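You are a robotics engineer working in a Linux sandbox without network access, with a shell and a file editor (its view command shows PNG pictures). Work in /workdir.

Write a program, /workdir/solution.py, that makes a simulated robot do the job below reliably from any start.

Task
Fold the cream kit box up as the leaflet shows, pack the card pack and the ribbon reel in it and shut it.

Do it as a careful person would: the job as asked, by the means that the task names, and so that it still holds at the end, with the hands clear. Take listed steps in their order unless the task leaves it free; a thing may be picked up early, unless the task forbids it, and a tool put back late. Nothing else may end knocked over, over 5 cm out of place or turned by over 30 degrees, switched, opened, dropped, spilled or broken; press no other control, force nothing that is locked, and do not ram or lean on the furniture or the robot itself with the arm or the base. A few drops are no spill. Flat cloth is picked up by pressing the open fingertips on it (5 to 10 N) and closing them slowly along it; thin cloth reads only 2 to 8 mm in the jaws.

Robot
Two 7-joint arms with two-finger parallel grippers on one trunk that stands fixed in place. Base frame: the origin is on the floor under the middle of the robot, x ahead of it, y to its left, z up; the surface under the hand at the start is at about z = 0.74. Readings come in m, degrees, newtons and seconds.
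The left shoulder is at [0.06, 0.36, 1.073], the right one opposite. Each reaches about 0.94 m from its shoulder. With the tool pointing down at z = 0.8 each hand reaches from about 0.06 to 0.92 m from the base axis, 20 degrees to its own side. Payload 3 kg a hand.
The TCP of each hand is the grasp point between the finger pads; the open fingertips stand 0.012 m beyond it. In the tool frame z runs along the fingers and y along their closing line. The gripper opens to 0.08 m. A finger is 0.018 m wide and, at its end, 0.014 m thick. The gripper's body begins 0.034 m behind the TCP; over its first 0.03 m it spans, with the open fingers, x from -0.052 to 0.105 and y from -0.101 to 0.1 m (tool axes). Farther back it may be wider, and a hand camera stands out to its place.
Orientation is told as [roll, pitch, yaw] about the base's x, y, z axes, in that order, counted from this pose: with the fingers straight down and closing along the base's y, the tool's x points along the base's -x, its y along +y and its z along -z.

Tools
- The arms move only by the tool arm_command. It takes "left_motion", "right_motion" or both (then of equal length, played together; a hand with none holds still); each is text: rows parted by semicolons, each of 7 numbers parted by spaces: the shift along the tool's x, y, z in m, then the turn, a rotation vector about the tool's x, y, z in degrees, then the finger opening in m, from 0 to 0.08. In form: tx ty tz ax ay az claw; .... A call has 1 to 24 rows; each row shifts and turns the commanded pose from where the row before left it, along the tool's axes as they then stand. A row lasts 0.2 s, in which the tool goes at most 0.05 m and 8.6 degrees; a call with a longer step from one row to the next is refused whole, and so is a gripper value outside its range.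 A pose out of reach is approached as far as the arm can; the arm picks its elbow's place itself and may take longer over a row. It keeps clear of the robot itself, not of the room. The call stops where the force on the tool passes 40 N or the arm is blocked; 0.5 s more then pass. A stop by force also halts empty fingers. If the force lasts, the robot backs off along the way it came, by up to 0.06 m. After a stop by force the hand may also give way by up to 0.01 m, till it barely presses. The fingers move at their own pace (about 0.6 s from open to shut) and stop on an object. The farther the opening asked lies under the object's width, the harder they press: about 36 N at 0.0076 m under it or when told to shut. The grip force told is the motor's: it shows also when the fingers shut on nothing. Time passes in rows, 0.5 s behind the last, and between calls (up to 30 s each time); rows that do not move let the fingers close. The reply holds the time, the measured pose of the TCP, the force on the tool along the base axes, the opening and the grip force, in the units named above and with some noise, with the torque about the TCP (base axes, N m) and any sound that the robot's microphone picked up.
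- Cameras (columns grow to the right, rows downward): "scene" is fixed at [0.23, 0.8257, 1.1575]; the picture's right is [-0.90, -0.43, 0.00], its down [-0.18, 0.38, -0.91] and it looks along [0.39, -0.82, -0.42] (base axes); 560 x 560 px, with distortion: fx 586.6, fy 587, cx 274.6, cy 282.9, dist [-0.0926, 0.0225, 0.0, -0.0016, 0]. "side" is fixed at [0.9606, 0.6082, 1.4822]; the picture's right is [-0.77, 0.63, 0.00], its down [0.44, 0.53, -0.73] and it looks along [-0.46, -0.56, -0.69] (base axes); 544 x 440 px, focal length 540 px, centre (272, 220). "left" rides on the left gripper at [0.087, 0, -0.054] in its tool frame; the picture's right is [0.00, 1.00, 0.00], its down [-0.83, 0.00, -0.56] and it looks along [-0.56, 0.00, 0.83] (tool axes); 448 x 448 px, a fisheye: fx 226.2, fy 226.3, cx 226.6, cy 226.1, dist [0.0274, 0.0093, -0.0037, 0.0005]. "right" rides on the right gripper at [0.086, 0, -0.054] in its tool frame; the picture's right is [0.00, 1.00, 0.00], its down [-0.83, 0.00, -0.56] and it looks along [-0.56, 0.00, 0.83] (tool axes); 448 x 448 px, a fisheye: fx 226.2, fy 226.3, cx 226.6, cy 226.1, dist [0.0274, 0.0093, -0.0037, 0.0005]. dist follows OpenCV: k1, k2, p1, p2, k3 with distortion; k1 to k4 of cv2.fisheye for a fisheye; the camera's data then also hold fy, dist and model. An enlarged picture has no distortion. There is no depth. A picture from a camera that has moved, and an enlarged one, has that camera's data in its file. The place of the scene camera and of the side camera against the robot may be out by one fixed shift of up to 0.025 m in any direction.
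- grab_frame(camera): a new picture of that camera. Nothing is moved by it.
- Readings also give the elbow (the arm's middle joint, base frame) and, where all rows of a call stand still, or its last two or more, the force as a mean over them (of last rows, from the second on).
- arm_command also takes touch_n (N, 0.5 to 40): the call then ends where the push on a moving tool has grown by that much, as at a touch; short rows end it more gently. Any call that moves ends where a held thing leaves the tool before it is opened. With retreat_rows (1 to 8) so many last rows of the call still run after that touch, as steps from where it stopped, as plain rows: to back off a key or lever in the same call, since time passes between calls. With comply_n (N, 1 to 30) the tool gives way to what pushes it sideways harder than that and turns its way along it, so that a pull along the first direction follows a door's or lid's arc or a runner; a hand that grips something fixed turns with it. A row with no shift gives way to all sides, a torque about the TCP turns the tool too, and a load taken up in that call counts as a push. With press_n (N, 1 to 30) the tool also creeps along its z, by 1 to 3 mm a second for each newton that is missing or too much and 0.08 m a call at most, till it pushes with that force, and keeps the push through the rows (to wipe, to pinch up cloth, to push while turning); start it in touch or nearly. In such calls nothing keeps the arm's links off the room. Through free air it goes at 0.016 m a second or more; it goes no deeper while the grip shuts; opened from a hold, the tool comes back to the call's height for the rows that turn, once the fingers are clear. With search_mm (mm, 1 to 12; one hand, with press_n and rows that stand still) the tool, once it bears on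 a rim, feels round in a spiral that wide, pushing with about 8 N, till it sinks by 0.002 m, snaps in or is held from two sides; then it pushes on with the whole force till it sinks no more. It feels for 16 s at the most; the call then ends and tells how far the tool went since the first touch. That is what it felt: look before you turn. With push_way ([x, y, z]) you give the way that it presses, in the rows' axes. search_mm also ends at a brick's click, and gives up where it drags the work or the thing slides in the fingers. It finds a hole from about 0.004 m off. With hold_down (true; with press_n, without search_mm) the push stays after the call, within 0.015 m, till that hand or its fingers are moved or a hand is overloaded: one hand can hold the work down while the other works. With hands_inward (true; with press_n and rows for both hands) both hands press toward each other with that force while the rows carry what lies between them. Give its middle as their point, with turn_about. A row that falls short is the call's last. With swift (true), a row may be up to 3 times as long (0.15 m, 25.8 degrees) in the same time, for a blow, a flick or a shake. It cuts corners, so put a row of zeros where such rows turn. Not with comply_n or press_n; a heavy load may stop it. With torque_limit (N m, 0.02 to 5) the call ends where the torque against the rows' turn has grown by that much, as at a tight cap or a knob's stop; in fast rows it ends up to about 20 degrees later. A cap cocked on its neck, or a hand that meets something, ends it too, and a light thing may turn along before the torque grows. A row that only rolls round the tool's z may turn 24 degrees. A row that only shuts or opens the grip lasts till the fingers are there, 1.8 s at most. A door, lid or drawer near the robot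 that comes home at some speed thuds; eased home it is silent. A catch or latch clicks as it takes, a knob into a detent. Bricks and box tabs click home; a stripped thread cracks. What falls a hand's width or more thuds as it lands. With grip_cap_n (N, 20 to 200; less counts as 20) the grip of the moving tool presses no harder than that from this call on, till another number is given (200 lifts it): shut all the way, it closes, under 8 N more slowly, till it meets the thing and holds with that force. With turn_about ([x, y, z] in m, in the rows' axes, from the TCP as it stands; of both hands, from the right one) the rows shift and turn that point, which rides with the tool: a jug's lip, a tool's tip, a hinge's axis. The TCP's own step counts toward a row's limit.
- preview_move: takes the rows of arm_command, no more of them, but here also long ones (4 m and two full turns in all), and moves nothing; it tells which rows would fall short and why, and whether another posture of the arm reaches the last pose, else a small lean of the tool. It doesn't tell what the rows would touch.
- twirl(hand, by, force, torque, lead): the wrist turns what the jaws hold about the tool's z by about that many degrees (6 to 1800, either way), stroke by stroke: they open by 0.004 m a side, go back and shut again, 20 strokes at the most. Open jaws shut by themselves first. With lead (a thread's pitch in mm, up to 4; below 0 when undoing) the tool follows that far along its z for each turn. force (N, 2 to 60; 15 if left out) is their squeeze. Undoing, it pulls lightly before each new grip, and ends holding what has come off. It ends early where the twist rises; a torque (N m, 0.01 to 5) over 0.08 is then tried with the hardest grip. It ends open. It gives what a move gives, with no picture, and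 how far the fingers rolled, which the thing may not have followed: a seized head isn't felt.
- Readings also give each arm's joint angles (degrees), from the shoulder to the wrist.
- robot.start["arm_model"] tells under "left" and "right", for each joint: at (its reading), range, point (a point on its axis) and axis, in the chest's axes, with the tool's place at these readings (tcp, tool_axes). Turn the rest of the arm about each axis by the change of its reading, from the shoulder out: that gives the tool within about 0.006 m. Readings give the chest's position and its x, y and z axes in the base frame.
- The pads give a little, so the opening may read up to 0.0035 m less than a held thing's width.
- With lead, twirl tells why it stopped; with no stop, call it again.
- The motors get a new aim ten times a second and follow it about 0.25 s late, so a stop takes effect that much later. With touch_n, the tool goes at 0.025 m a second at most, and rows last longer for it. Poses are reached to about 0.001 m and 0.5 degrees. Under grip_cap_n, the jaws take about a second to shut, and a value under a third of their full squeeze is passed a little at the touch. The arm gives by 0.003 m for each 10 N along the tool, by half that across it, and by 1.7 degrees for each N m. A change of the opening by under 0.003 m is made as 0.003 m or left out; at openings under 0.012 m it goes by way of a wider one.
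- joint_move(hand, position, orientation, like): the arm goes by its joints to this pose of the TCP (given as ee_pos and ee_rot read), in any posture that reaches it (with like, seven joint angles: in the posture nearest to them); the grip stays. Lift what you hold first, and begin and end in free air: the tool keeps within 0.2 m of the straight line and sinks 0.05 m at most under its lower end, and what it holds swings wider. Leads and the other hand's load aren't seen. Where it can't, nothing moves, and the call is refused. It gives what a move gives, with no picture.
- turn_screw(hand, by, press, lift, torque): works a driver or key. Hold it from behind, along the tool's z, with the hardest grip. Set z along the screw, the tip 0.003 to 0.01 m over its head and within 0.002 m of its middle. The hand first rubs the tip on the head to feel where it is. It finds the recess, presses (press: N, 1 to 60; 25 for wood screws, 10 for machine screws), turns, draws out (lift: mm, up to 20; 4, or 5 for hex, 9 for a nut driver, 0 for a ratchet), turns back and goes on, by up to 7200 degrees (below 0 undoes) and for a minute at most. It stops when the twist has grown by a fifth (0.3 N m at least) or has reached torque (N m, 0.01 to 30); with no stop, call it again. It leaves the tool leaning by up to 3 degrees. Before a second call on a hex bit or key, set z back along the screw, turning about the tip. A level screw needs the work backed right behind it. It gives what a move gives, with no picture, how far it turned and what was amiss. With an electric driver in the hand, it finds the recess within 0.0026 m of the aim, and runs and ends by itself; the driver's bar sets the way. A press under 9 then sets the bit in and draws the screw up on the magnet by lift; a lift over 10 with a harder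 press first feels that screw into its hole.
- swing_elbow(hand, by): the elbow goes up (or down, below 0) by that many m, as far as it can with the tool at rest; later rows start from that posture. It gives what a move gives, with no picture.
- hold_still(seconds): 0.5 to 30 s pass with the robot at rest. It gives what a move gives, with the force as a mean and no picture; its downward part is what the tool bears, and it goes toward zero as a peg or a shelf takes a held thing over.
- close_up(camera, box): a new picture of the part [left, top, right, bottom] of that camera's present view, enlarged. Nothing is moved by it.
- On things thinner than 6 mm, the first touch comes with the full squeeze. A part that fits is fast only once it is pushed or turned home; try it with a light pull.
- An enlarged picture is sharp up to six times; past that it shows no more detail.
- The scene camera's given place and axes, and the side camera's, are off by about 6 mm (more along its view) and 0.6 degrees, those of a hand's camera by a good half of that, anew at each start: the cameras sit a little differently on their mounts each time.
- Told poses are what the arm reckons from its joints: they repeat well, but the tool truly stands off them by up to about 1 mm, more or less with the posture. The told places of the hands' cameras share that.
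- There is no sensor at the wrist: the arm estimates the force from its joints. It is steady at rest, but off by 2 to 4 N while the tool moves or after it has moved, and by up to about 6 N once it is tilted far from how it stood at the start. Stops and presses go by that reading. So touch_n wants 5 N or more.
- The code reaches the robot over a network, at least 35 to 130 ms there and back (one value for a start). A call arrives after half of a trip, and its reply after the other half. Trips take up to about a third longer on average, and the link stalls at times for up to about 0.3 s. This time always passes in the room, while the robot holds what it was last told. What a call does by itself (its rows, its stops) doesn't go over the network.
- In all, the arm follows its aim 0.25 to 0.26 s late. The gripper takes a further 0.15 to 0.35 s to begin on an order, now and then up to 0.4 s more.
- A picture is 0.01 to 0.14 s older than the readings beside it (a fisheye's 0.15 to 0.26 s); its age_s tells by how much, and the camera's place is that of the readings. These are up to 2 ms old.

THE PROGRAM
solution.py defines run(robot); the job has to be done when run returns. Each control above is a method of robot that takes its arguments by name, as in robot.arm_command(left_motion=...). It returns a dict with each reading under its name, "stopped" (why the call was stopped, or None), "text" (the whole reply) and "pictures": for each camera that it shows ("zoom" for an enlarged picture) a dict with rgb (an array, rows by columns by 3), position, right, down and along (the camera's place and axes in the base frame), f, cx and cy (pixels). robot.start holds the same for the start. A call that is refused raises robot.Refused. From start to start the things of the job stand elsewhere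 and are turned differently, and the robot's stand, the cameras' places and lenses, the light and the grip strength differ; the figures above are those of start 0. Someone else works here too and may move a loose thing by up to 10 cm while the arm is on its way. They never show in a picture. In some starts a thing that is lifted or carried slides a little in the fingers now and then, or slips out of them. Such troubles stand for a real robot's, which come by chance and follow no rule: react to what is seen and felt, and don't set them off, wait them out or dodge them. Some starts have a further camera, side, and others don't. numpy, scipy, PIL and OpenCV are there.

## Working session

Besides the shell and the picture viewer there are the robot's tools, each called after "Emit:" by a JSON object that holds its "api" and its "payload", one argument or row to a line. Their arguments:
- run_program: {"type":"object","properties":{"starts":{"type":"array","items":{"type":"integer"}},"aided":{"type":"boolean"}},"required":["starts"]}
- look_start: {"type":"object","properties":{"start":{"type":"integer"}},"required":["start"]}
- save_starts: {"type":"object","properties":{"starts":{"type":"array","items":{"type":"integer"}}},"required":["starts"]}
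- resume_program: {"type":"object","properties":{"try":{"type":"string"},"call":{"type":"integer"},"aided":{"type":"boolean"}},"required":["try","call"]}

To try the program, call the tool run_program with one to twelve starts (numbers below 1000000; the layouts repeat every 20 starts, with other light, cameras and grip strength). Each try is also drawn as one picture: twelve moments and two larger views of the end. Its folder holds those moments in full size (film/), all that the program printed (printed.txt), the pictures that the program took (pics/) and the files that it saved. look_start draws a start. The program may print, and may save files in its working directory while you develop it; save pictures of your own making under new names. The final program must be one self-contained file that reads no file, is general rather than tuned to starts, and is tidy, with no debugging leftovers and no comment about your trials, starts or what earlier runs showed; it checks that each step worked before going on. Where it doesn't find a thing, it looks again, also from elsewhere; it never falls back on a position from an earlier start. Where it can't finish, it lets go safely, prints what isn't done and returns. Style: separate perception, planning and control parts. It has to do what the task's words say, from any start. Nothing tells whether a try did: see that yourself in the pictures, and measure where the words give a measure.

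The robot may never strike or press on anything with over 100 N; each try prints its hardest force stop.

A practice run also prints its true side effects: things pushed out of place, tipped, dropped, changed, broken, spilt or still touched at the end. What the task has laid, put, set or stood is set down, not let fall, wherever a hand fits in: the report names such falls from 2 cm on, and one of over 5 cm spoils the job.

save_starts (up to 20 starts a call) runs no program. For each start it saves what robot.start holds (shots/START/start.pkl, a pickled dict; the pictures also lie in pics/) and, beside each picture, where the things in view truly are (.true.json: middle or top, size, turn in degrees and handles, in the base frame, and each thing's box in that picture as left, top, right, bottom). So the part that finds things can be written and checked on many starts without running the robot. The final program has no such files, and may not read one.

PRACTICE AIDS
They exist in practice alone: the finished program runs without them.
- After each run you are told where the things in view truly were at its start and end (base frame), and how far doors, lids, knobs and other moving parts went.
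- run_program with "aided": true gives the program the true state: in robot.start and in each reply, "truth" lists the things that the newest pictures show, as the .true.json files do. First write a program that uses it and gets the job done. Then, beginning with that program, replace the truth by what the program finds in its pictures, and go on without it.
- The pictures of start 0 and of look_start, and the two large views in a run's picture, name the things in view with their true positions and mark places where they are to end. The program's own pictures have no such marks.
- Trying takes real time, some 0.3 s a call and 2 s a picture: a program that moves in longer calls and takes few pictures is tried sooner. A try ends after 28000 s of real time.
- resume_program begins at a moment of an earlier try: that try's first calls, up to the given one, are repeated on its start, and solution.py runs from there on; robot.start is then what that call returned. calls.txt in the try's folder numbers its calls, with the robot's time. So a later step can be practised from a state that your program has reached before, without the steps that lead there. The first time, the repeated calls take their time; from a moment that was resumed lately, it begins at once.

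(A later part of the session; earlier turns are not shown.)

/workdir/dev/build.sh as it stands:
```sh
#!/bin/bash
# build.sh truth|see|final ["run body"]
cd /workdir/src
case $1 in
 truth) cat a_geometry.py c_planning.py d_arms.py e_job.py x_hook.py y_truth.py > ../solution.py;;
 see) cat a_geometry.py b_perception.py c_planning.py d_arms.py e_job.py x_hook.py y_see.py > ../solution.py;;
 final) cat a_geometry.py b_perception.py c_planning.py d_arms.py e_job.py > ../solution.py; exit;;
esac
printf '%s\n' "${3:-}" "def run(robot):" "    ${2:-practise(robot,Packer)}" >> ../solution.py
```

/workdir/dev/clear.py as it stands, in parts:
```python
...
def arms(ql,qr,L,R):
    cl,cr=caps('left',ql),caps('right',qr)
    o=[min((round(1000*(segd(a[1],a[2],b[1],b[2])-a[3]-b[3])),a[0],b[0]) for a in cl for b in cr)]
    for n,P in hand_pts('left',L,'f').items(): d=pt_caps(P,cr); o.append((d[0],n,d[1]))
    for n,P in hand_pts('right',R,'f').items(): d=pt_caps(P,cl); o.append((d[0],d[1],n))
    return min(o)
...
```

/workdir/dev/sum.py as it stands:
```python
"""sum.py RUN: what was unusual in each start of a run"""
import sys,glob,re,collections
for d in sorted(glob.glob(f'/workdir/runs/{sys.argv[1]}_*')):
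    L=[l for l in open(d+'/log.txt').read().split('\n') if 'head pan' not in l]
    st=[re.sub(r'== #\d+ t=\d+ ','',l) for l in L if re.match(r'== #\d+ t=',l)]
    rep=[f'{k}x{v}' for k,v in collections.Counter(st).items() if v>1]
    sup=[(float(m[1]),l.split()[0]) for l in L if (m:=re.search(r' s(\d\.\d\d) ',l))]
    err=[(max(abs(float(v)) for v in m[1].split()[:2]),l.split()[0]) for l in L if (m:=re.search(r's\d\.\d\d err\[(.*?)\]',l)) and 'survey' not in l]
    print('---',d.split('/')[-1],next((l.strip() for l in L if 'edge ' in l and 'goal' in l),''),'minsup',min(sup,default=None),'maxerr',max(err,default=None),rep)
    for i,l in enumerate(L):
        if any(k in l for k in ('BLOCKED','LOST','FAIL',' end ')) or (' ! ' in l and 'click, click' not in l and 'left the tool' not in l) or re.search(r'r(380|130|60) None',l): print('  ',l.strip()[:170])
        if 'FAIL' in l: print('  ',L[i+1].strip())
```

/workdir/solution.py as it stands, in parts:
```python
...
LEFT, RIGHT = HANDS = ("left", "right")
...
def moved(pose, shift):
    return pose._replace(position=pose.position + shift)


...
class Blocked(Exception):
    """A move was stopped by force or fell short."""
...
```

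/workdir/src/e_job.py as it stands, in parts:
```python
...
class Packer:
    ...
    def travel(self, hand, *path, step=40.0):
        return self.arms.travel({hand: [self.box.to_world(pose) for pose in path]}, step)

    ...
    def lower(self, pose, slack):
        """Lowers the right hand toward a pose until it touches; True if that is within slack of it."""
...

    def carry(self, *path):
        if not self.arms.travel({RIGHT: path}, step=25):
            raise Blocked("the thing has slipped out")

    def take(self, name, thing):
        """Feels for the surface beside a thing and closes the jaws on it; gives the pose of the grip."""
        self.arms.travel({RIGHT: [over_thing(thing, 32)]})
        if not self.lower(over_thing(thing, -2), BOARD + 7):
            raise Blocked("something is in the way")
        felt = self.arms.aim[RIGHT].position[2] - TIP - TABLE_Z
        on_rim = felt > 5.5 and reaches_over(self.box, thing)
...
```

```bash
cd /workdir && grep -v '^$' runs/103_start23/log.txt | cut -c1-200
```

```text
  #3 survey (403.7,157.7,-19.7)  s0.98 err[ 0.3 -2.2 -0.4]  
  calib (403.3,158.8,-19.1)  [-0.  -1.2  0.2]
  edge 227.0 goal [470. 115.   3.]
  #18 PARK (403.5,159.2,-19.1)  s0.96 err[ 0.1 -0.7  0.2]  
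== #18 t=24 slide the blank within easy reach
  #38 PARK (474.4,119.5,-0.4)  s0.97 err[-0.2 -0.5  0.2]  
== #38 t=58 slide the blank within easy reach
  #42 look (476.9,119.1,-0.5)  s0.88 err[ 2.4 -1.   0.2]  
  #56 PARK (469.1,116.4,2.6)  s0.95 err[-0.1 -0.4  0.2]  
== #56 t=83 raise the edges of the walls
  #80 look (470.0,120.0,2.9) IW=31 s0.73 err[ 1.2 -0.7  0.1]  
  #85 look (471.1,118.9,2.9)  s0.58 err[ 2.4 -1.6  0.2]  
  #106 look (466.5,117.3,2.0) fs=18 s0.91 err[-0.3 -2.   0.1]  
  #128 PARK (468.7,117.4,2.7) ns=17 s0.96 err[-0.1 -1.1  0.1]  
== #128 t=213 stand the sides up
  #145 look (472.8,118.6,3.1) ns=86 s0.53 err[ 2.4 -0.9  0.1]  
  #164 PARK (469.3,118.2,2.9) nfe=-4 nbe=-11 fs=84 s0.90 err[-0.  -0.9  0.2] nfe:-4/-10 
== #164 t=304 fold the front ears in
  #197 PARK (468.7,118.9,2.9) ns=82 nfe=86 fs=79 ffe=85 s0.87 err[-0.1 -0.7  0. ]  
== #197 t=395 fold the back ears in
  #234 PARK (468.9,118.4,3.0) ns=88 nbe=86 fs=85 fbe=85 s0.89 err[-0.  -0.9  0.2]  
== #234 t=489 raise the front wall
  #243 look (471.8,118.1,3.4) fs=92 s0.79 err[ 1.2 -1.1  0.3]  
  #257 PARK (469.9,119.8,2.9) FW=45 s0.81 err[-0.2 -0.5  0.2]  
== #257 t=543 roll the front wall in and lock its tabs
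  #267 look (471.5,119.9,3.0)  s0.55 err[ 1.5 -0.5  0.3]  
   #300 ! heard: click, click
  #316 PARK (469.6,119.9,2.9) FW=89 WT=91 IW=92 nfe=90 fs=88 ffe=90 s0.92 err[-0.1 -0.3  0.1] WT:91/79 IW:92/100 
== #316 t=650 fold the lid's far wing
  #340 look (470.6,121.6,3.3) fw=5 s0.79 err[-0.  -0.2  0.1]  
  #353 PARK (470.6,121.2,3.5)  s0.92 err[-0.2 -0.5  0.1]  
== #353 t=726 fold the lid's far wing
  #377 look (471.9,123.3,4.0) fw=20 s0.76 err[-0.   0.4 -0.1]  
  #390 PARK (472.5,122.9,4.6) fw=88 s0.92 err[-0.2 -0.2  0.2]  
== #390 t=801 fold the lid's near wing
  #416 look (475.5,122.3,5.3) nw=13 s0.76 err[ 0.3 -0.6  0.5]  
  #431 PARK (475.5,122.6,5.1) nw=88 s0.90 err[-0.6 -0.4 -0. ]  
== #431 t=885 crease the lid's flap
  #453 look (475.2,121.8,4.7) F=19 s0.77 err[1.2 0.2 0.4]  
  #465 PARK (473.8,121.0,4.3) F=58 s0.90 err[-0.1 -0.7  0.1]  
== #465 t=947 raise the back wall
  #496 PARK (474.4,120.6,4.2) BW=44 F=63 s0.86 err[ 0.  -0.3  0.2] F:63/58 
== #496 t=1023 pack the card pack
  #498 card r380 [ 514.1 -161.   764. ] yaw7 m0.04 err[2.1 0.  0. ] -3 tilt0
  #501 card r130 [ 515.2 -161.6  764. ] yaw9 m0.02 err[ 3.2 -0.6  0. ] -1 tilt0
  #507 card r60 [508.  -19.8 790.9] yaw94 m0.07 err[ 0.   0.2 -0.1] -0 tilt0
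  #517 PARK (474.6,120.7,4.2)  s0.88 err[ 0.1 -0.3  0.2]  
  #517 card r70 [497.5 124.8 759. ] yaw94 m0.02 err[ 0.5 -0.2  0. ] -1 tilt0
== #517 t=1059 pack the ribbon reel
  #519 ribb r380 [ 384.8 -177.2  764. ] yaw0 m0.03 err[ 1.8 -1.2  0. ] -7 tilt0
  #521 ribb r130 [ 385.4 -176.9  764. ] yaw0 m0.01 err[ 2.4 -0.9  0. ] -7 tilt0
  #527 ribb r60 [442.  -21.3 791.6] yaw0 m0.02 err[ 3.  -0.3 -0.4] -11 tilt0
  #535 PARK (474.5,121.0,4.2)  s0.89 err[-0.  -0.1  0.2]  
  #535 ribb r70 [429.4 120.1 759. ] yaw0 m0.10 err[ 0.4 -0.9  0. ] -11 tilt0
== #535 t=1093 shut the lid
  #564 PARK (478.1,118.5,3.1) BW=88 L=92 F=84 s0.80 err[0.7 0.2 0.2]  
== #564 end (477.4,118.3,3.0) FW=90 WT=78 IW=101 BW=88 L=93 F=87 ns=89 nfe=90 nbe=90 nw=88 fs=89 ffe=90 fbe=90 fw=88
```

```bash
cd /workdir && python3 - <<'E'
p='src/e_job.py'; s=open(p).read()
old='''    def carry(self, *path):
        if not self.arms.travel({RIGHT: path}, step=25):
            raise Blocked("the thing has slipped out")
'''
new='''    def carry(self, *path):
        """Moves with a thing in the jaws; where the way is blocked, the thing is set down."""
        try:
            held = self.arms.travel({RIGHT: path}, step=25)
        except Blocked:
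            self.lower(moved(self.arms.aim[RIGHT], -75 * Z), 75)
            raise
        if not held:
            raise Blocked("the thing has slipped out")
'''
assert old in s; s=s.replace(old,new); open(p,'w').write(s)
E
dev/build.sh see; awk 'length>120{print FILENAME": "FNR}' src/[a-e]_*.py; python3 -m pyflakes solution.py 2>&1 | head -5
```

```text
python3.13: No module named pyflakes
```

Emit:
{"api": "run_program", "payload": {
  "starts": [30,31,33,34,35,36,37,39],
  "aided": true
}}

```text
start 30: the program ran to its end; ended at 1034 s after 493 calls; force stops 0; side effects: none; picture: runs/104_start30/film.png
truly, at the start (base frame, m): cream kit box middle [0.414, 0.158, 0.741], turned 13.0 degrees; card pack middle [0.528, -0.163, 0.756], turned 99.0 degrees; cream kit box inside top [0.414, 0.159, 0.743], turned 13.0 degrees; ribbon reel middle [0.399, -0.175, 0.756], turned 96.0 degrees; leaflet middle [0.789, 0.088, 0.873], turned -102.0 degrees; cream kit box right side middle [0.524, 0.184, 0.741], turned to -0.0 degrees (shut 90.0, open 0.0); cream kit box right front ear middle [0.545, 0.094, 0.741], turned to -0.0 degrees (shut 90.0, open 0.0); cream kit box right back ear middle [0.503, 0.274, 0.741], turned to 0.0 degrees (shut 90.0, open 0.0); cream kit box front wall middle [0.436, 0.067, 0.741], turned to -0.0 degrees (shut 90.0, open 0.0); cream kit box right lid wing middle [0.471, 0.36, 0.741], turned to 0.0 degrees (shut 90.0, open 0.0); cream kit box wall top middle [0.443, 0.038, 0.741], turned to -0.0 degrees (shut 90.0, open 0.0); cream kit box back wall middle [0.393, 0.248, 0.741], turned to -0.0 degrees (shut 90.0, open 0.0); goods board middle [0.459, -0.169, 0.744], turned 96.0 degrees; cream kit box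 inner wall middle [0.449, 0.009, 0.741], turned to -0.0 degrees (shut 90.0, open 0.0); cream kit box lid middle [0.372, 0.334, 0.741], turned to -0.0 degrees (shut 90.0, open 0.0); cream kit box left side middle [0.304, 0.132, 0.741], turned to -0.0 degrees (shut 90.0, open 0.0)
truly, at the end (base frame, m): cream kit box middle [0.49, 0.114, 0.741], turned 1.0 degrees; card pack middle [0.514, 0.117, 0.751], turned -179.0 degrees; cream kit box inside top [0.49, 0.116, 0.743], turned 1.0 degrees; ribbon reel middle [0.445, 0.117, 0.751], turned 96.0 degrees; cream kit box wall top middle [0.491, 0.051, 0.795], turned to 78.0 degrees (shut 90.0, open 0.0); cream kit box front wall middle [0.491, 0.047, 0.768], turned to 89.6 degrees (shut 90.0, open 0.0); cream kit box inner wall middle [0.491, 0.054, 0.77], turned to 101.1 degrees (shut 90.0, open 0.0); cream kit box lid flap middle [0.491, 0.059, 0.771], turned to 86.7 degrees (shut 90.0, open 0.0); cream kit box left front ear middle [0.433, 0.05, 0.768], turned to 89.6 degrees (shut 90.0, open 0.0); cream kit box right front ear middle [0.548, 0.051, 0.768], turned to 89.6 degrees (shut 90.0, open 0.0); cream kit box lid middle [0.49, 0.121, 0.794], turned to 93.1 degrees (shut 90.0, open 0.0); cream kit box left lid wing middle [0.407, 0.117, 0.774], turned to 88.3 degrees (shut 90.0, open 0.0); cream kit box right lid wing middle [0.573, 0.119, 0.774], turned to 88.2 degrees (shut 90.0, open 0.0); cream kit box left side middle [0.403, 0.113, 0.768], turned to 89.5 degrees (shut 90.0, open 0.0); cream kit box right side middle [0.577, 0.115, 0.768], turned to 89.5 degrees (shut 90.0, open 0.0); cream kit box back wall middle [0.489, 0.182, 0.768], turned to 87.6 degrees (shut 90.0, open 0.0)
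truly, parts that move: cream kit box right side turns from 90 (shut) to 0 (open) degrees: -0 at the start, -0 to 143.2 on the way, 89.5 at the end; cream kit box right front ear turns from 90 (shut) to 0 (open) degrees: -0 at the start, -14.5 to 143.7 on the way, 89.6 at the end; cream kit box right back ear turns from 90 (shut) to 0 (open) degrees: 0 at the start, -14.7 to 143.4 on the way, 89.5 at the end; cream kit box front wall turns from 90 (shut) to 0 (open) degrees: -0 at the start, -0.2 to 90.5 on the way, 89.6 at the end; cream kit box right lid wing turns from 90 (shut) to 0 (open) degrees: 0 at the start, 0 to 148.5 on the way, 88.2 at the end; cream kit box wall top turns from 90 (shut) to 0 (open) degrees: -0 at the start, -0 to 80.2 on the way, 78 at the end; cream kit box back wall turns from 90 (shut) to 0 (open) degrees: -0 at the start, -2.5 to 90.1 on the way, 87.6 at the end; cream kit box inner wall turns from 90 (shut) to 0 (open) degrees: -0 at the start, -0 to 125.7 on the way, 101.1 at the end

start 31: the program ran to its end; ended at 1053 s after 508 calls; force stops 0; side effects: none; picture: runs/104_start31/film.png
truly, at the start (base frame, m): cream kit box middle [0.686, 0.09, 0.741], turned 15.0 degrees; card pack middle [0.663, -0.246, 0.756], turned -92.0 degrees; cream kit box inside top [0.686, 0.092, 0.743], turned 15.0 degrees; ribbon reel middle [0.792, -0.257, 0.756], turned -95.0 degrees; cream kit box left back ear middle [0.553, 0.151, 0.741], turned to 0.0 degrees (shut 90.0, open 0.0); cream kit box left side middle [0.576, 0.062, 0.741], turned to -0.0 degrees (shut 90.0, open 0.0); cream kit box left lid wing middle [0.541, 0.243, 0.741], turned to 0.0 degrees (shut 90.0, open 0.0); cream kit box back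 wall middle [0.663, 0.18, 0.741], turned to -0.0 degrees (shut 90.0, open 0.0); cream kit box left front ear middle [0.6, -0.028, 0.741], turned to -0.0 degrees (shut 90.0, open 0.0); cream kit box lid middle [0.64, 0.266, 0.741], turned to -0.0 degrees (shut 90.0, open 0.0); cream kit box front wall middle [0.709, 0.0, 0.741], turned to -0.0 degrees (shut 90.0, open 0.0); goods board middle [0.732, -0.252, 0.744], turned -95.0 degrees; cream kit box wall top middle [0.717, -0.029, 0.741], turned to -0.0 degrees (shut 90.0, open 0.0); cream kit box inner wall middle [0.724, -0.058, 0.741], turned to -0.0 degrees (shut 90.0, open 0.0); cream kit box lid flap middle [0.619, 0.346, 0.741], turned to 0.0 degrees (shut 90.0, open 0.0); cream kit box right back ear middle [0.772, 0.208, 0.741], turned to 0.0 degrees (shut 90.0, open 0.0)
truly, at the end (base frame, m): cream kit box middle [0.548, 0.09, 0.741], turned 1.0 degrees; card pack middle [0.572, 0.094, 0.751], turned 1.0 degrees; cream kit box inside top [0.548, 0.092, 0.743], turned 1.0 degrees; cream kit box wall top middle [0.548, 0.027, 0.795], turned to 78.5 degrees (shut 90.0, open 0.0); cream kit box front wall middle [0.548, 0.024, 0.768], turned to 89.6 degrees (shut 90.0, open 0.0); cream kit box inner wall middle [0.548, 0.031, 0.77], turned to 100.5 degrees (shut 90.0, open 0.0); cream kit box lid flap middle [0.548, 0.034, 0.77], turned to 88.1 degrees (shut 90.0, open 0.0); cream kit box right front ear middle [0.606, 0.028, 0.768], turned to 89.6 degrees (shut 90.0, open 0.0); cream kit box left front ear middle [0.491, 0.026, 0.768], turned to 89.6 degrees (shut 90.0, open 0.0); cream kit box lid middle [0.548, 0.096, 0.793], turned to 92.0 degrees (shut 90.0, open 0.0); cream kit box right lid wing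 middle [0.63, 0.094, 0.773], turned to 88.0 degrees (shut 90.0, open 0.0); cream kit box left lid wing middle [0.465, 0.093, 0.773], turned to 88.4 degrees (shut 90.0, open 0.0); cream kit box right side middle [0.634, 0.091, 0.768], turned to 89.4 degrees (shut 90.0, open 0.0); cream kit box left side middle [0.461, 0.09, 0.768], turned to 89.4 degrees (shut 90.0, open 0.0); cream kit box back wall middle [0.547, 0.157, 0.768], turned to 89.3 degrees (shut 90.0, open 0.0); cream kit box right back ear middle [0.604, 0.154, 0.768], turned to 89.6 degrees (shut 90.0, open 0.0)
truly, parts that move: cream kit box left back ear turns from 90 (shut) to 0 (open) degrees: 0 at the start, -23.9 to 144 on the way, 89.6 at the end; cream kit box left side turns from 90 (shut) to 0 (open) degrees: -0 at the start, -0 to 146.5 on the way, 89.4 at the end; cream kit box left lid wing turns from 90 (shut) to 0 (open) degrees: 0 at the start, -0.1 to 148.7 on the way, 88.4 at the end; cream kit box back wall turns from 90 (shut) to 0 (open) degrees: -0 at the start, -3.6 to 89.4 on the way, 89.3 at the end; cream kit box left front ear turns from 90 (shut) to 0 (open) degrees: -0 at the start, -23.6 to 143.8 on the way, 89.6 at the end; cream kit box lid turns from 90 (shut) to 0 (open) degrees: -0 at the start, -1.3 to 92 on the way, 92 at the end; cream kit box front wall turns from 90 (shut) to 0 (open) degrees: -0 at the start, -0.2 to 90.5 on the way, 89.6 at the end; cream kit box wall top turns from 90 (shut) to 0 (open) degrees: -0 at the start, -0 to 80.6 on the way, 78.5 at the end

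start 33: the program ran to its end; ended at 1041 s after 499 calls; force stops 0; side effects: none; picture: runs/104_start33/film.png
truly, at the start (base frame, m): cream kit box middle [0.459, 0.169, 0.741], turned -3.0 degrees; card pack middle [0.414, -0.151, 0.756], turned -111.0 degrees; cream kit box inside top [0.459, 0.171, 0.743], turned -3.0 degrees; ribbon reel middle [0.533, -0.204, 0.756], turned -114.0 degrees; goods board middle [0.478, -0.18, 0.744], turned -114.0 degrees; cream kit box right back ear middle [0.578, 0.255, 0.741], turned to 0.0 degrees (shut 90.0, open 0.0); cream kit box right side middle [0.572, 0.162, 0.741], turned to -0.0 degrees (shut 90.0, open 0.0); cream kit box inner wall middle [0.45, 0.017, 0.741], turned to -0.0 degrees (shut 90.0, open 0.0); cream kit box right lid wing middle [0.572, 0.347, 0.741], turned to 0.0 degrees (shut 90.0, open 0.0); cream kit box right front ear middle [0.566, 0.07, 0.741], turned to -0.0 degrees (shut 90.0, open 0.0); cream kit box wall top middle [0.452, 0.046, 0.741], turned to -0.0 degrees (shut 90.0, open 0.0); cream kit box back wall middle [0.465, 0.262, 0.741], turned to -0.0 degrees (shut 90.0, open 0.0); cream kit box lid middle [0.47, 0.35, 0.741], turned to -0.0 degrees (shut 90.0, open 0.0); cream kit box front wall middle [0.454, 0.076, 0.741], turned to -0.0 degrees (shut 90.0, open 0.0); leaflet middle [0.845, 0.058, 0.873], turned -100.0 degrees; cream kit box lid flap middle [0.475, 0.433, 0.741], turned to 0.0 degrees (shut 90.0, open 0.0)
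truly, at the end (base frame, m): cream kit box middle [0.499, 0.132, 0.741], turned -1.0 degrees; card pack middle [0.523, 0.134, 0.751], turned -1.0 degrees; cream kit box inside top [0.499, 0.134, 0.743], turned -1.0 degrees; ribbon reel middle [0.456, 0.137, 0.751], turned -116.0 degrees; cream kit box wall top middle [0.497, 0.069, 0.795], turned to 78.5 degrees (shut 90.0, open 0.0); cream kit box front wall middle [0.497, 0.065, 0.768], turned to 89.6 degrees (shut 90.0, open 0.0); cream kit box inner wall middle [0.498, 0.072, 0.77], turned to 100.5 degrees (shut 90.0, open 0.0); cream kit box lid flap middle [0.498, 0.077, 0.771], turned to 86.6 degrees (shut 90.0, open 0.0); cream kit box right front ear middle [0.555, 0.068, 0.768], turned to 89.6 degrees (shut 90.0, open 0.0); cream kit box left front ear middle [0.44, 0.07, 0.768], turned to 89.6 degrees (shut 90.0, open 0.0); cream kit box lid middle [0.499, 0.139, 0.794], turned to 93.1 degrees (shut 90.0, open 0.0); cream kit box right lid wing middle [0.581, 0.135, 0.774], turned to 88.2 degrees (shut 90.0, open 0.0); cream kit box left lid wing middle [0.416, 0.138, 0.774], turned to 88.6 degrees (shut 90.0, open 0.0); cream kit box right side middle [0.586, 0.13, 0.768], turned to 89.4 degrees (shut 90.0, open 0.0); cream kit box left side middle [0.412, 0.134, 0.768], turned to 89.4 degrees (shut 90.0, open 0.0); cream kit box back wall middle [0.5, 0.2, 0.768], turned to 87.7 degrees (shut 90.0, open 0.0)
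truly, parts that move: cream kit box right back ear turns from 90 (shut) to 0 (open) degrees: 0 at the start, -16.2 to 144.7 on the way, 89.5 at the end; cream kit box right side turns from 90 (shut) to 0 (open) degrees: -0 at the start, -0 to 143.5 on the way, 89.4 at the end; cream kit box inner wall turns from 90 (shut) to 0 (open) degrees: -0 at the start, -0 to 128.6 on the way, 100.5 at the end; cream kit box right lid wing turns from 90 (shut) to 0 (open) degrees: 0 at the start, 0 to 148.2 on the way, 88.2 at the end; cream kit box right front ear turns from 90 (shut) to 0 (open) degrees: -0 at the start, -15.9 to 144.8 on the way, 89.6 at the end; cream kit box wall top turns from 90 (shut) to 0 (open) degrees: -0 at the start, -0.1 to 80.4 on the way, 78.5 at the end; cream kit box back wall turns from 90 (shut) to 0 (open) degrees: -0 at the start, -3.1 to 90 on the way, 87.7 at the end; cream kit box lid turns from 90 (shut) to 0 (open) degrees: -0 at the start, -1.2 to 93.1 on the way, 93.1 at the end

start 34: the program ran to its end; ended at 1038 s after 510 calls; force stops 0; side effects: none; picture: runs/104_start34/film.png
truly, at the start (base frame, m): cream kit box middle [0.531, 0.016, 0.741], turned 9.0 degrees; card pack middle [0.497, -0.295, 0.756], turned -72.0 degrees; cream kit box inside top [0.531, 0.018, 0.743], turned 9.0 degrees; ribbon reel middle [0.623, -0.26, 0.756], turned -75.0 degrees; goods board middle [0.565, -0.276, 0.744], turned -75.0 degrees; cream kit box left back ear middle [0.405, 0.089, 0.741], turned to 0.0 degrees (shut 90.0, open 0.0); cream kit box left side middle [0.42, -0.002, 0.741], turned to -0.0 degrees (shut 90.0, open 0.0); cream kit box inner wall middle [0.556, -0.135, 0.741], turned to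 -0.0 degrees (shut 90.0, open 0.0); cream kit box back wall middle [0.516, 0.108, 0.741], turned to -0.0 degrees (shut 90.0, open 0.0); cream kit box wall top middle [0.551, -0.106, 0.741], turned to -0.0 degrees (shut 90.0, open 0.0); cream kit box left lid wing middle [0.401, 0.181, 0.741], turned to 0.0 degrees (shut 90.0, open 0.0); cream kit box left front ear middle [0.435, -0.094, 0.741], turned to -0.0 degrees (shut 90.0, open 0.0); cream kit box front wall middle [0.546, -0.076, 0.741], turned to -0.0 degrees (shut 90.0, open 0.0); cream kit box lid middle [0.502, 0.195, 0.741], turned to -0.0 degrees (shut 90.0, open 0.0); cream kit box right front ear middle [0.658, -0.057, 0.741], turned to -0.0 degrees (shut 90.0, open 0.0); cream kit box right back ear middle [0.628, 0.126, 0.741], turned to 0.0 degrees (shut 90.0, open 0.0)
truly, at the end (base frame, m): cream kit box middle [0.489, 0.078, 0.741], turned 3.0 degrees; card pack middle [0.513, 0.085, 0.751], turned 3.0 degrees; cream kit box inside top [0.488, 0.079, 0.743], turned 3.0 degrees; ribbon reel middle [0.444, 0.079, 0.751], turned -71.0 degrees; cream kit box wall top middle [0.492, 0.014, 0.795], turned to 78.4 degrees (shut 90.0, open 0.0); cream kit box front wall middle [0.492, 0.011, 0.768], turned to 89.6 degrees (shut 90.0, open 0.0); cream kit box inner wall middle [0.491, 0.018, 0.77], turned to 100.7 degrees (shut 90.0, open 0.0); cream kit box lid flap middle [0.491, 0.022, 0.77], turned to 87.8 degrees (shut 90.0, open 0.0); cream kit box right front ear middle [0.549, 0.017, 0.768], turned to 89.6 degrees (shut 90.0, open 0.0); cream kit box left front ear middle [0.434, 0.012, 0.768], turned to 89.6 degrees (shut 90.0, open 0.0); cream kit box lid middle [0.488, 0.083, 0.793],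 turned to 92.2 degrees (shut 90.0, open 0.0); cream kit box left lid wing middle [0.406, 0.077, 0.773], turned to 88.6 degrees (shut 90.0, open 0.0); cream kit box right lid wing middle [0.571, 0.085, 0.773], turned to 88.3 degrees (shut 90.0, open 0.0); cream kit box right side middle [0.575, 0.082, 0.768], turned to 89.4 degrees (shut 90.0, open 0.0); cream kit box left side middle [0.402, 0.074, 0.768], turned to 89.4 degrees (shut 90.0, open 0.0); cream kit box back wall middle [0.485, 0.145, 0.768], turned to 89.1 degrees (shut 90.0, open 0.0)
truly, parts that move: cream kit box left back ear turns from 90 (shut) to 0 (open) degrees: 0 at the start, -24.6 to 144.9 on the way, 89.6 at the end; cream kit box left side turns from 90 (shut) to 0 (open) degrees: -0 at the start, -0 to 146.7 on the way, 89.4 at the end; cream kit box inner wall turns from 90 (shut) to 0 (open) degrees: -0 at the start, -0 to 126.5 on the way, 100.7 at the end; cream kit box back wall turns from 90 (shut) to 0 (open) degrees: -0 at the start, -2.8 to 89.3 on the way, 89.1 at the end; cream kit box wall top turns from 90 (shut) to 0 (open) degrees: -0 at the start, -0.1 to 80.2 on the way, 78.4 at the end; cream kit box left lid wing turns from 90 (shut) to 0 (open) degrees: 0 at the start, 0 to 149 on the way, 88.6 at the end; cream kit box left front ear turns from 90 (shut) to 0 (open) degrees: -0 at the start, -24.3 to 143.5 on the way, 89.6 at the end; cream kit box front wall turns from 90 (shut) to 0 (open) degrees: -0 at the start, -0.2 to 90.5 on the way, 89.6 at the end

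start 35: the program ran to its end; ended at 1118 s after 576 calls; force stops 0; side effects: none; picture: runs/104_start35/film.png
truly, at the start (base frame, m): cream kit box middle [0.422, 0.168, 0.741], turned 0.0 degrees; card pack middle [0.446, -0.186, 0.756], turned -76.0 degrees; cream kit box inside top [0.422, 0.17, 0.743], turned 0.0 degrees; ribbon reel middle [0.573, -0.162, 0.756], turned -79.0 degrees; leaflet middle [0.721, 0.217, 0.873], turned -101.0 degrees; goods board middle [0.515, -0.173, 0.744], turned -79.0 degrees; cream kit box right back ear middle [0.534, 0.261, 0.741], turned to 0.0 degrees (shut 90.0, open 0.0); cream kit box right side middle [0.535, 0.168, 0.741], turned to -0.0 degrees (shut 90.0, open 0.0); cream kit box right lid wing middle [0.523, 0.352, 0.741], turned to 0.0 degrees (shut 90.0, open 0.0); cream kit box right front ear middle [0.535, 0.076, 0.741], turned to -0.0 degrees (shut 90.0, open 0.0); cream kit box inner wall middle [0.422, 0.015, 0.741], turned to 0.0 degrees (shut 90.0, open 0.0); cream kit box back wall middle [0.421, 0.261, 0.741], turned to -0.0 degrees (shut 90.0, open 0.0); cream kit box wall top middle [0.422, 0.045, 0.741], turned to -0.0 degrees (shut 90.0, open 0.0); cream kit box lid middle [0.421, 0.349, 0.741], turned to -0.0 degrees (shut 90.0, open 0.0); cream kit box front wall middle [0.422, 0.075, 0.741], turned to -0.0 degrees (shut 90.0, open 0.0); cream kit box lid flap middle [0.421, 0.433, 0.741], turned to 0.0 degrees (shut 90.0, open 0.0)
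truly, at the end (base frame, m): cream kit box middle [0.418, 0.1, 0.741], turned -1.0 degrees; card pack middle [0.44, 0.103, 0.751], turned 0.0 degrees; cream kit box inside top [0.418, 0.102, 0.743], turned -1.0 degrees; ribbon reel middle [0.374, 0.106, 0.751], turned -80.0 degrees; cream kit box wall top middle [0.418, 0.037, 0.795], turned to 79.3 degrees (shut 90.0, open 0.0); cream kit box front wall middle [0.418, 0.033, 0.768], turned to 89.6 degrees (shut 90.0, open 0.0); cream kit box inner wall middle [0.418, 0.04, 0.77], turned to 99.8 degrees (shut 90.0, open 0.0); cream kit box lid flap middle [0.418, 0.044, 0.77], turned to 88.5 degrees (shut 90.0, open 0.0); cream kit box right front ear middle [0.475, 0.036, 0.768], turned to 89.6 degrees (shut 90.0, open 0.0); cream kit box left front ear middle [0.36, 0.037, 0.768], turned to 89.6 degrees (shut 90.0, open 0.0); cream kit box lid middle [0.418, 0.105, 0.793], turned to 91.7 degrees (shut 90.0, open 0.0); cream kit box right lid wing middle [0.501, 0.102, 0.773], turned to 88.1 degrees (shut 90.0, open 0.0); cream kit box left lid wing middle [0.336, 0.104, 0.773], turned to 88.5 degrees (shut 90.0, open 0.0); cream kit box right side middle [0.505, 0.099, 0.768], turned to 89.4 degrees (shut 90.0, open 0.0); cream kit box left side middle [0.331, 0.101, 0.768], turned to 89.4 degrees (shut 90.0, open 0.0); cream kit box back wall middle [0.419, 0.167, 0.768], turned to 89.6 degrees (shut 90.0, open 0.0)
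truly, parts that move: cream kit box right back ear turns from 90 (shut) to 0 (open) degrees: 0 at the start, -20.9 to 143.4 on the way, 89.6 at the end; cream kit box right side turns from 90 (shut) to 0 (open) degrees: -0 at the start, -0 to 145.4 on the way, 89.4 at the end; cream kit box right lid wing turns from 90 (shut) to 0 (open) degrees: 0 at the start, 0 to 148.2 on the way, 88.1 at the end; cream kit box right front ear turns from 90 (shut) to 0 (open) degrees: -0 at the start, -20.6 to 143.5 on the way, 89.6 at the end; cream kit box inner wall turns from 90 (shut) to 0 (open) degrees: 0 at the start, -0.1 to 130.1 on the way, 99.8 at the end; cream kit box back wall turns from 90 (shut) to 0 (open) degrees: -0 at the start, -2.9 to 89.9 on the way, 89.6 at the end; cream kit box wall top turns from 90 (shut) to 0 (open) degrees: -0 at the start, -0.2 to 81.3 on the way, 79.3 at the end; cream kit box lid turns from 90 (shut) to 0 (open) degrees: -0 at the start, -1.4 to 91.7 on the way, 91.7 at the end

start 36: the program ran to its end; ended at 1050 s after 496 calls; force stops 0; side effects: none; picture: runs/104_start36/film.png
truly, at the start (base frame, m): cream kit box middle [0.537, 0.017, 0.741], turned 4.0 degrees; card pack middle [0.539, -0.259, 0.756], turned -85.0 degrees; cream kit box inside top [0.536, 0.019, 0.743], turned 4.0 degrees; ribbon reel middle [0.669, -0.255, 0.756], turned -88.0 degrees; cream kit box right lid wing middle [0.625, 0.208, 0.741], turned to 0.0 degrees (shut 90.0, open 0.0); cream kit box right back ear middle [0.643, 0.117, 0.741], turned to 0.0 degrees (shut 90.0, open 0.0); cream kit box lid middle [0.524, 0.198, 0.741], turned to -0.0 degrees (shut 90.0, open 0.0); cream kit box back wall middle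 [0.53, 0.11, 0.741], turned to -0.0 degrees (shut 90.0, open 0.0); goods board middle [0.609, -0.257, 0.744], turned -88.0 degrees; cream kit box right side middle [0.649, 0.025, 0.741], turned to -0.0 degrees (shut 90.0, open 0.0); cream kit box lid flap middle [0.519, 0.281, 0.741], turned to 0.0 degrees (shut 90.0, open 0.0); cream kit box inner wall middle [0.547, -0.135, 0.741], turned to -0.0 degrees (shut 90.0, open 0.0); cream kit box left lid wing middle [0.423, 0.194, 0.741], turned to 0.0 degrees (shut 90.0, open 0.0); cream kit box left back ear middle [0.417, 0.102, 0.741], turned to 0.0 degrees (shut 90.0, open 0.0); cream kit box wall top middle [0.545, -0.105, 0.741], turned to -0.0 degrees (shut 90.0, open 0.0); cream kit box right front ear middle [0.656, -0.067, 0.741], turned to -0.0 degrees (shut 90.0, open 0.0)
truly, at the end (base frame, m): cream kit box middle [0.493, 0.082, 0.741], turned -1.0 degrees; card pack middle [0.516, 0.083, 0.751], turned 0.0 degrees; cream kit box inside top [0.493, 0.084, 0.743], turned -1.0 degrees; ribbon reel middle [0.448, 0.085, 0.751], turned -89.0 degrees; cream kit box wall top middle [0.491, 0.019, 0.795], turned to 78.4 degrees (shut 90.0, open 0.0); cream kit box lid flap middle [0.492, 0.027, 0.772], turned to 87.2 degrees (shut 90.0, open 0.0); cream kit box front wall middle [0.491, 0.015, 0.768], turned to 89.6 degrees (shut 90.0, open 0.0); cream kit box inner wall middle [0.492, 0.023, 0.77], turned to 100.7 degrees (shut 90.0, open 0.0); cream kit box right front ear middle [0.549, 0.018, 0.768], turned to 89.6 degrees (shut 90.0, open 0.0); cream kit box left front ear middle [0.434, 0.02, 0.768], turned to 89.6 degrees (shut 90.0, open 0.0); cream kit box lid middle [0.493, 0.089, 0.794], turned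 to 92.5 degrees (shut 90.0, open 0.0); cream kit box right lid wing middle [0.575, 0.085, 0.775], turned to 88.5 degrees (shut 90.0, open 0.0); cream kit box left lid wing middle [0.411, 0.088, 0.775], turned to 88.9 degrees (shut 90.0, open 0.0); cream kit box right side middle [0.58, 0.08, 0.768], turned to 89.3 degrees (shut 90.0, open 0.0); cream kit box left side middle [0.406, 0.084, 0.768], turned to 89.3 degrees (shut 90.0, open 0.0); cream kit box back wall middle [0.494, 0.15, 0.768], turned to 87.6 degrees (shut 90.0, open 0.0)
truly, parts that move: cream kit box right lid wing turns from 90 (shut) to 0 (open) degrees: 0 at the start, 0 to 148.7 on the way, 88.5 at the end; cream kit box right back ear turns from 90 (shut) to 0 (open) degrees: 0 at the start, -13.8 to 144.4 on the way, 89.5 at the end; cream kit box lid turns from 90 (shut) to 0 (open) degrees: -0 at the start, -1.5 to 92.5 on the way, 92.5 at the end; cream kit box back wall turns from 90 (shut) to 0 (open) degrees: -0 at the start, -3.3 to 90.1 on the way, 87.6 at the end; cream kit box right side turns from 90 (shut) to 0 (open) degrees: -0 at the start, -0 to 142.8 on the way, 89.3 at the end; cream kit box lid flap turns from 90 (shut) to 0 (open) degrees: 0 at the start, 0 to 104 on the way, 87.2 at the end; cream kit box inner wall turns from 90 (shut) to 0 (open) degrees: -0 at the start, -0 to 127.3 on the way, 100.7 at the end; cream kit box left lid wing turns from 90 (shut) to 0 (open) degrees: 0 at the start, 0 to 149.7 on the way, 88.9 at the end

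start 37: the program ran to its end; ended at 1049 s after 520 calls; force stops 0; side effects: none; picture: runs/104_start37/film.png
truly, at the start (base frame, m): cream kit box middle [0.487, 0.134, 0.741], turned -17.0 degrees; card pack middle [0.444, -0.211, 0.756], turned -76.0 degrees; cream kit box inside top [0.488, 0.135, 0.743], turned -17.0 degrees; ribbon reel middle [0.572, -0.185, 0.756], turned -79.0 degrees; leaflet middle [0.748, 0.145, 0.873], turned -100.0 degrees; cream kit box right back ear middle [0.623, 0.189, 0.741], turned to 0.0 degrees (shut 90.0, open 0.0); goods board middle [0.513, -0.197, 0.744], turned -79.0 degrees; cream kit box right side middle [0.596, 0.1, 0.741], turned to -0.0 degrees (shut 90.0, open 0.0); cream kit box right lid wing middle [0.639, 0.28, 0.741], turned to 0.0 degrees (shut 90.0, open 0.0); cream kit box back wall middle [0.515, 0.223, 0.741], turned to -0.0 degrees (shut 90.0, open 0.0); cream kit box lid middle [0.54, 0.307, 0.741], turned to -0.0 degrees (shut 90.0, open 0.0); cream kit box right front ear middle [0.568, 0.012, 0.741], turned to -0.0 degrees (shut 90.0, open 0.0); cream kit box front wall middle [0.46, 0.044, 0.741], turned to -0.0 degrees (shut 90.0, open 0.0); cream kit box lid flap middle [0.565, 0.387, 0.741], turned to 0.0 degrees (shut 90.0, open 0.0); cream kit box left back ear middle [0.406, 0.255, 0.741], turned to 0.0 degrees (shut 90.0, open 0.0); cream kit box wall top middle [0.451, 0.016, 0.741], turned to -0.0 degrees (shut 90.0, open 0.0)
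truly, at the end (base frame, m): cream kit box middle [0.463, 0.09, 0.741], turned -1.0 degrees; card pack middle [0.488, 0.091, 0.751], turned -2.0 degrees; cream kit box inside top [0.463, 0.092, 0.743], turned -1.0 degrees; ribbon reel middle [0.42, 0.093, 0.751], turned -81.0 degrees; cream kit box wall top middle [0.462, 0.027, 0.795], turned to 78.9 degrees (shut 90.0, open 0.0); cream kit box front wall middle [0.462, 0.023, 0.768], turned to 89.6 degrees (shut 90.0, open 0.0); cream kit box inner wall middle [0.462, 0.031, 0.77], turned to 100.2 degrees (shut 90.0, open 0.0); cream kit box lid flap middle [0.462, 0.034, 0.771], turned to 88.9 degrees (shut 90.0, open 0.0); cream kit box right front ear middle [0.519, 0.025, 0.768], turned to 89.6 degrees (shut 90.0, open 0.0); cream kit box left front ear middle [0.404, 0.028, 0.768], turned to 89.6 degrees (shut 90.0, open 0.0); cream kit box lid middle [0.463, 0.096, 0.794], turned to 91.2 degrees (shut 90.0, open 0.0); cream kit box right lid wing middle [0.546, 0.091, 0.774], turned to 88.0 degrees (shut 90.0, open 0.0); cream kit box left lid wing middle [0.381, 0.095, 0.774], turned to 90.0 degrees (shut 90.0, open 0.0); cream kit box right side middle [0.55, 0.088, 0.768], turned to 89.3 degrees (shut 90.0, open 0.0); cream kit box left side middle [0.377, 0.092, 0.768], turned to 89.3 degrees (shut 90.0, open 0.0); cream kit box back wall middle [0.465, 0.157, 0.768], turned to 89.6 degrees (shut 90.0, open 0.0)
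truly, parts that move: cream kit box right back ear turns from 90 (shut) to 0 (open) degrees: 0 at the start, -14.9 to 145.8 on the way, 89.6 at the end; cream kit box right side turns from 90 (shut) to 0 (open) degrees: -0 at the start, -0 to 143.3 on the way, 89.3 at the end; cream kit box right lid wing turns from 90 (shut) to 0 (open) degrees: 0 at the start, 0 to 146.9 on the way, 88 at the end; cream kit box back wall turns from 90 (shut) to 0 (open) degrees: -0 at the start, -3.5 to 89.7 on the way, 89.6 at the end; cream kit box lid turns from 90 (shut) to 0 (open) degrees: -0 at the start, -1.3 to 91.2 on the way, 91.2 at the end; cream kit box right front ear turns from 90 (shut) to 0 (open) degrees: -0 at the start, -14.7 to 146.3 on the way, 89.6 at the end; cream kit box front wall turns from 90 (shut) to 0 (open) degrees: -0 at the start, -0.1 to 90.5 on the way, 89.6 at the end; cream kit box lid flap turns from 90 (shut) to 0 (open) degrees: 0 at the start, 0 to 107.9 on the way, 88.9 at the end

start 39: the program ran to its end; ended at 1094 s after 546 calls; force stops 0; side effects: none; picture: runs/104_start39/film.png
truly, at the start (base frame, m): cream kit box middle [0.572, 0.113, 0.741], turned 9.0 degrees; card pack middle [0.483, -0.219, 0.756], turned -102.0 degrees; cream kit box inside top [0.572, 0.115, 0.743], turned 9.0 degrees; ribbon reel middle [0.608, -0.254, 0.756], turned -105.0 degrees; goods board middle [0.55, -0.238, 0.744], turned -105.0 degrees; cream kit box right back ear middle [0.669, 0.222, 0.741], turned to 0.0 degrees (shut 90.0, open 0.0); cream kit box back wall middle [0.558, 0.205, 0.741], turned to -0.0 degrees (shut 90.0, open 0.0); cream kit box right lid wing middle [0.644, 0.311, 0.741], turned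 to 0.0 degrees (shut 90.0, open 0.0); cream kit box lid middle [0.544, 0.292, 0.741], turned to -0.0 degrees (shut 90.0, open 0.0); cream kit box right side middle [0.684, 0.131, 0.741], turned to -0.0 degrees (shut 90.0, open 0.0); cream kit box inner wall middle [0.596, -0.037, 0.741], turned to -0.0 degrees (shut 90.0, open 0.0); cream kit box lid flap middle [0.531, 0.375, 0.741], turned to 0.0 degrees (shut 90.0, open 0.0); cream kit box left back ear middle [0.446, 0.187, 0.741], turned to 0.0 degrees (shut 90.0, open 0.0); cream kit box left lid wing middle [0.443, 0.279, 0.741], turned to 0.0 degrees (shut 90.0, open 0.0); cream kit box right front ear middle [0.698, 0.04, 0.741], turned to -0.0 degrees (shut 90.0, open 0.0); cream kit box wall top middle [0.592, -0.008, 0.741], turned to -0.0 degrees (shut 90.0, open 0.0)
truly, at the end (base frame, m): cream kit box middle [0.493, 0.092, 0.741], turned 1.0 degrees; card pack middle [0.516, 0.096, 0.751], turned 1.0 degrees; cream kit box inside top [0.493, 0.094, 0.743], turned 1.0 degrees; ribbon reel middle [0.448, 0.095, 0.751], turned -105.0 degrees; cream kit box wall top middle [0.494, 0.029, 0.795], turned to 78.3 degrees (shut 90.0, open 0.0); cream kit box front wall middle [0.494, 0.025, 0.768], turned to 89.6 degrees (shut 90.0, open 0.0); cream kit box inner wall middle [0.494, 0.032, 0.77], turned to 100.8 degrees (shut 90.0, open 0.0); cream kit box lid flap middle [0.494, 0.036, 0.769], turned to 88.0 degrees (shut 90.0, open 0.0); cream kit box left front ear middle [0.436, 0.028, 0.768], turned to 89.6 degrees (shut 90.0, open 0.0); cream kit box right front ear middle [0.551, 0.03, 0.768], turned to 89.6 degrees (shut 90.0, open 0.0); cream kit box lid middle [0.493, 0.098, 0.793], turned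 to 92.2 degrees (shut 90.0, open 0.0); cream kit box left lid wing middle [0.41, 0.094, 0.773], turned to 88.0 degrees (shut 90.0, open 0.0); cream kit box right lid wing middle [0.575, 0.097, 0.773], turned to 89.3 degrees (shut 90.0, open 0.0); cream kit box left side middle [0.406, 0.091, 0.768], turned to 89.4 degrees (shut 90.0, open 0.0); cream kit box right side middle [0.58, 0.094, 0.768], turned to 89.4 degrees (shut 90.0, open 0.0); cream kit box back wall middle [0.492, 0.159, 0.768], turned to 89.4 degrees (shut 90.0, open 0.0)
truly, parts that move: cream kit box right back ear turns from 90 (shut) to 0 (open) degrees: 0 at the start, -14.5 to 143.6 on the way, 89.6 at the end; cream kit box back wall turns from 90 (shut) to 0 (open) degrees: -0 at the start, -2.5 to 89.5 on the way, 89.4 at the end; cream kit box right lid wing turns from 90 (shut) to 0 (open) degrees: 0 at the start, 0 to 150.1 on the way, 89.3 at the end; cream kit box lid turns from 90 (shut) to 0 (open) degrees: -0 at the start, -1.6 to 92.2 on the way, 92.2 at the end; cream kit box right side turns from 90 (shut) to 0 (open) degrees: -0 at the start, -0 to 143.1 on the way, 89.4 at the end; cream kit box inner wall turns from 90 (shut) to 0 (open) degrees: -0 at the start, -0 to 126.4 on the way, 100.8 at the end; cream kit box lid flap turns from 90 (shut) to 0 (open) degrees: 0 at the start, 0 to 105.5 on the way, 88 at the end; cream kit box left back ear turns from 90 (shut) to 0 (open) degrees: 0 at the start, -23.1 to 146.8 on the way, 89.6 at the end
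```

```bash
cd /workdir && python3 dev/sum.py 104
```

```text
--- 104_start30 edge 227.0 goal [485. 110.   0.] minsup (0.82, '#493') maxerr (2.1, '#86') []
   == #493 end (490.0,114.1,0.8) FW=90 WT=78 IW=101 BW=88 L=93 F=87 ns=90 nfe=90 nbe=90 nw=88 fs=90 ffe=90 fbe=90 fw=88
--- 104_start31 edge 428.0 goal [535.  90.   0.] minsup (0.67, '#240') maxerr (2.3, '#391') []
   #459 ribb r380 None None
   == #508 end (547.6,90.5,0.5) FW=90 WT=78 IW=100 BW=89 L=92 F=88 ns=89 nfe=90 nbe=90 nw=88 fs=89 ffe=90 fbe=90 fw=88
--- 104_start33 edge 278.0 goal [495. 130.   0.] minsup (0.7, '#337') maxerr (1.8, '#311') []
   == #499 end (498.6,132.2,-1.2) FW=90 WT=78 IW=100 BW=88 L=93 F=87 ns=89 nfe=90 nbe=90 nw=89 fs=89 ffe=90 fbe=90 fw=88
--- 104_start34 edge 278.0 goal [480.  90.   0.] minsup (0.75, '#355') maxerr (2.5, '#391') []
   #461 ribb r380 None None
   == #510 end (488.5,77.8,2.9) FW=90 WT=78 IW=101 BW=89 L=92 F=88 ns=89 nfe=90 nbe=90 nw=89 fs=89 ffe=90 fbe=90 fw=88
--- 104_start35 edge 227.0 goal [415. 100.   0.] minsup (0.64, '#410') maxerr (2.9, '#368') ['slide the blank within easy reachx2', 'raise the edges of the wallsx2']
   == #576 end (418.5,100.1,-0.6) FW=90 WT=79 IW=100 BW=90 L=92 F=88 ns=89 nfe=90 nbe=90 nw=88 fs=89 ffe=90 fbe=90 fw=88
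--- 104_start36 edge 326.0 goal [485.  90.   0.] minsup (0.75, '#380') maxerr (1.4, '#380') []
   #448 ribb r380 None None
   == #496 end (492.6,82.2,-1.2) FW=90 WT=78 IW=101 BW=88 L=92 F=87 ns=89 nfe=90 nbe=90 nw=89 fs=89 ffe=90 fbe=90 fw=88
--- 104_start37 edge 230.0 goal [455.  90.   0.] minsup (0.73, '#335') maxerr (2.3, '#411') ['slide the blank within easy reachx2']
   == #520 end (463.4,90.2,-1.2) FW=90 WT=79 IW=100 BW=90 L=91 F=89 ns=89 nfe=90 nbe=90 nw=90 fs=89 ffe=90 fbe=90 fw=88
--- 104_start39 edge 374.0 goal [485.  90.   0.] minsup (0.67, '#65') maxerr (2.2, '#527') ['raise the edges of the wallsx2']
   #495 ribb r380 None None
   == #546 end (492.9,92.2,1.0) FW=90 WT=78 IW=101 BW=89 L=92 F=88 ns=89 nfe=90 nbe=90 nw=88 fs=89 ffe=90 fbe=90 fw=89
```

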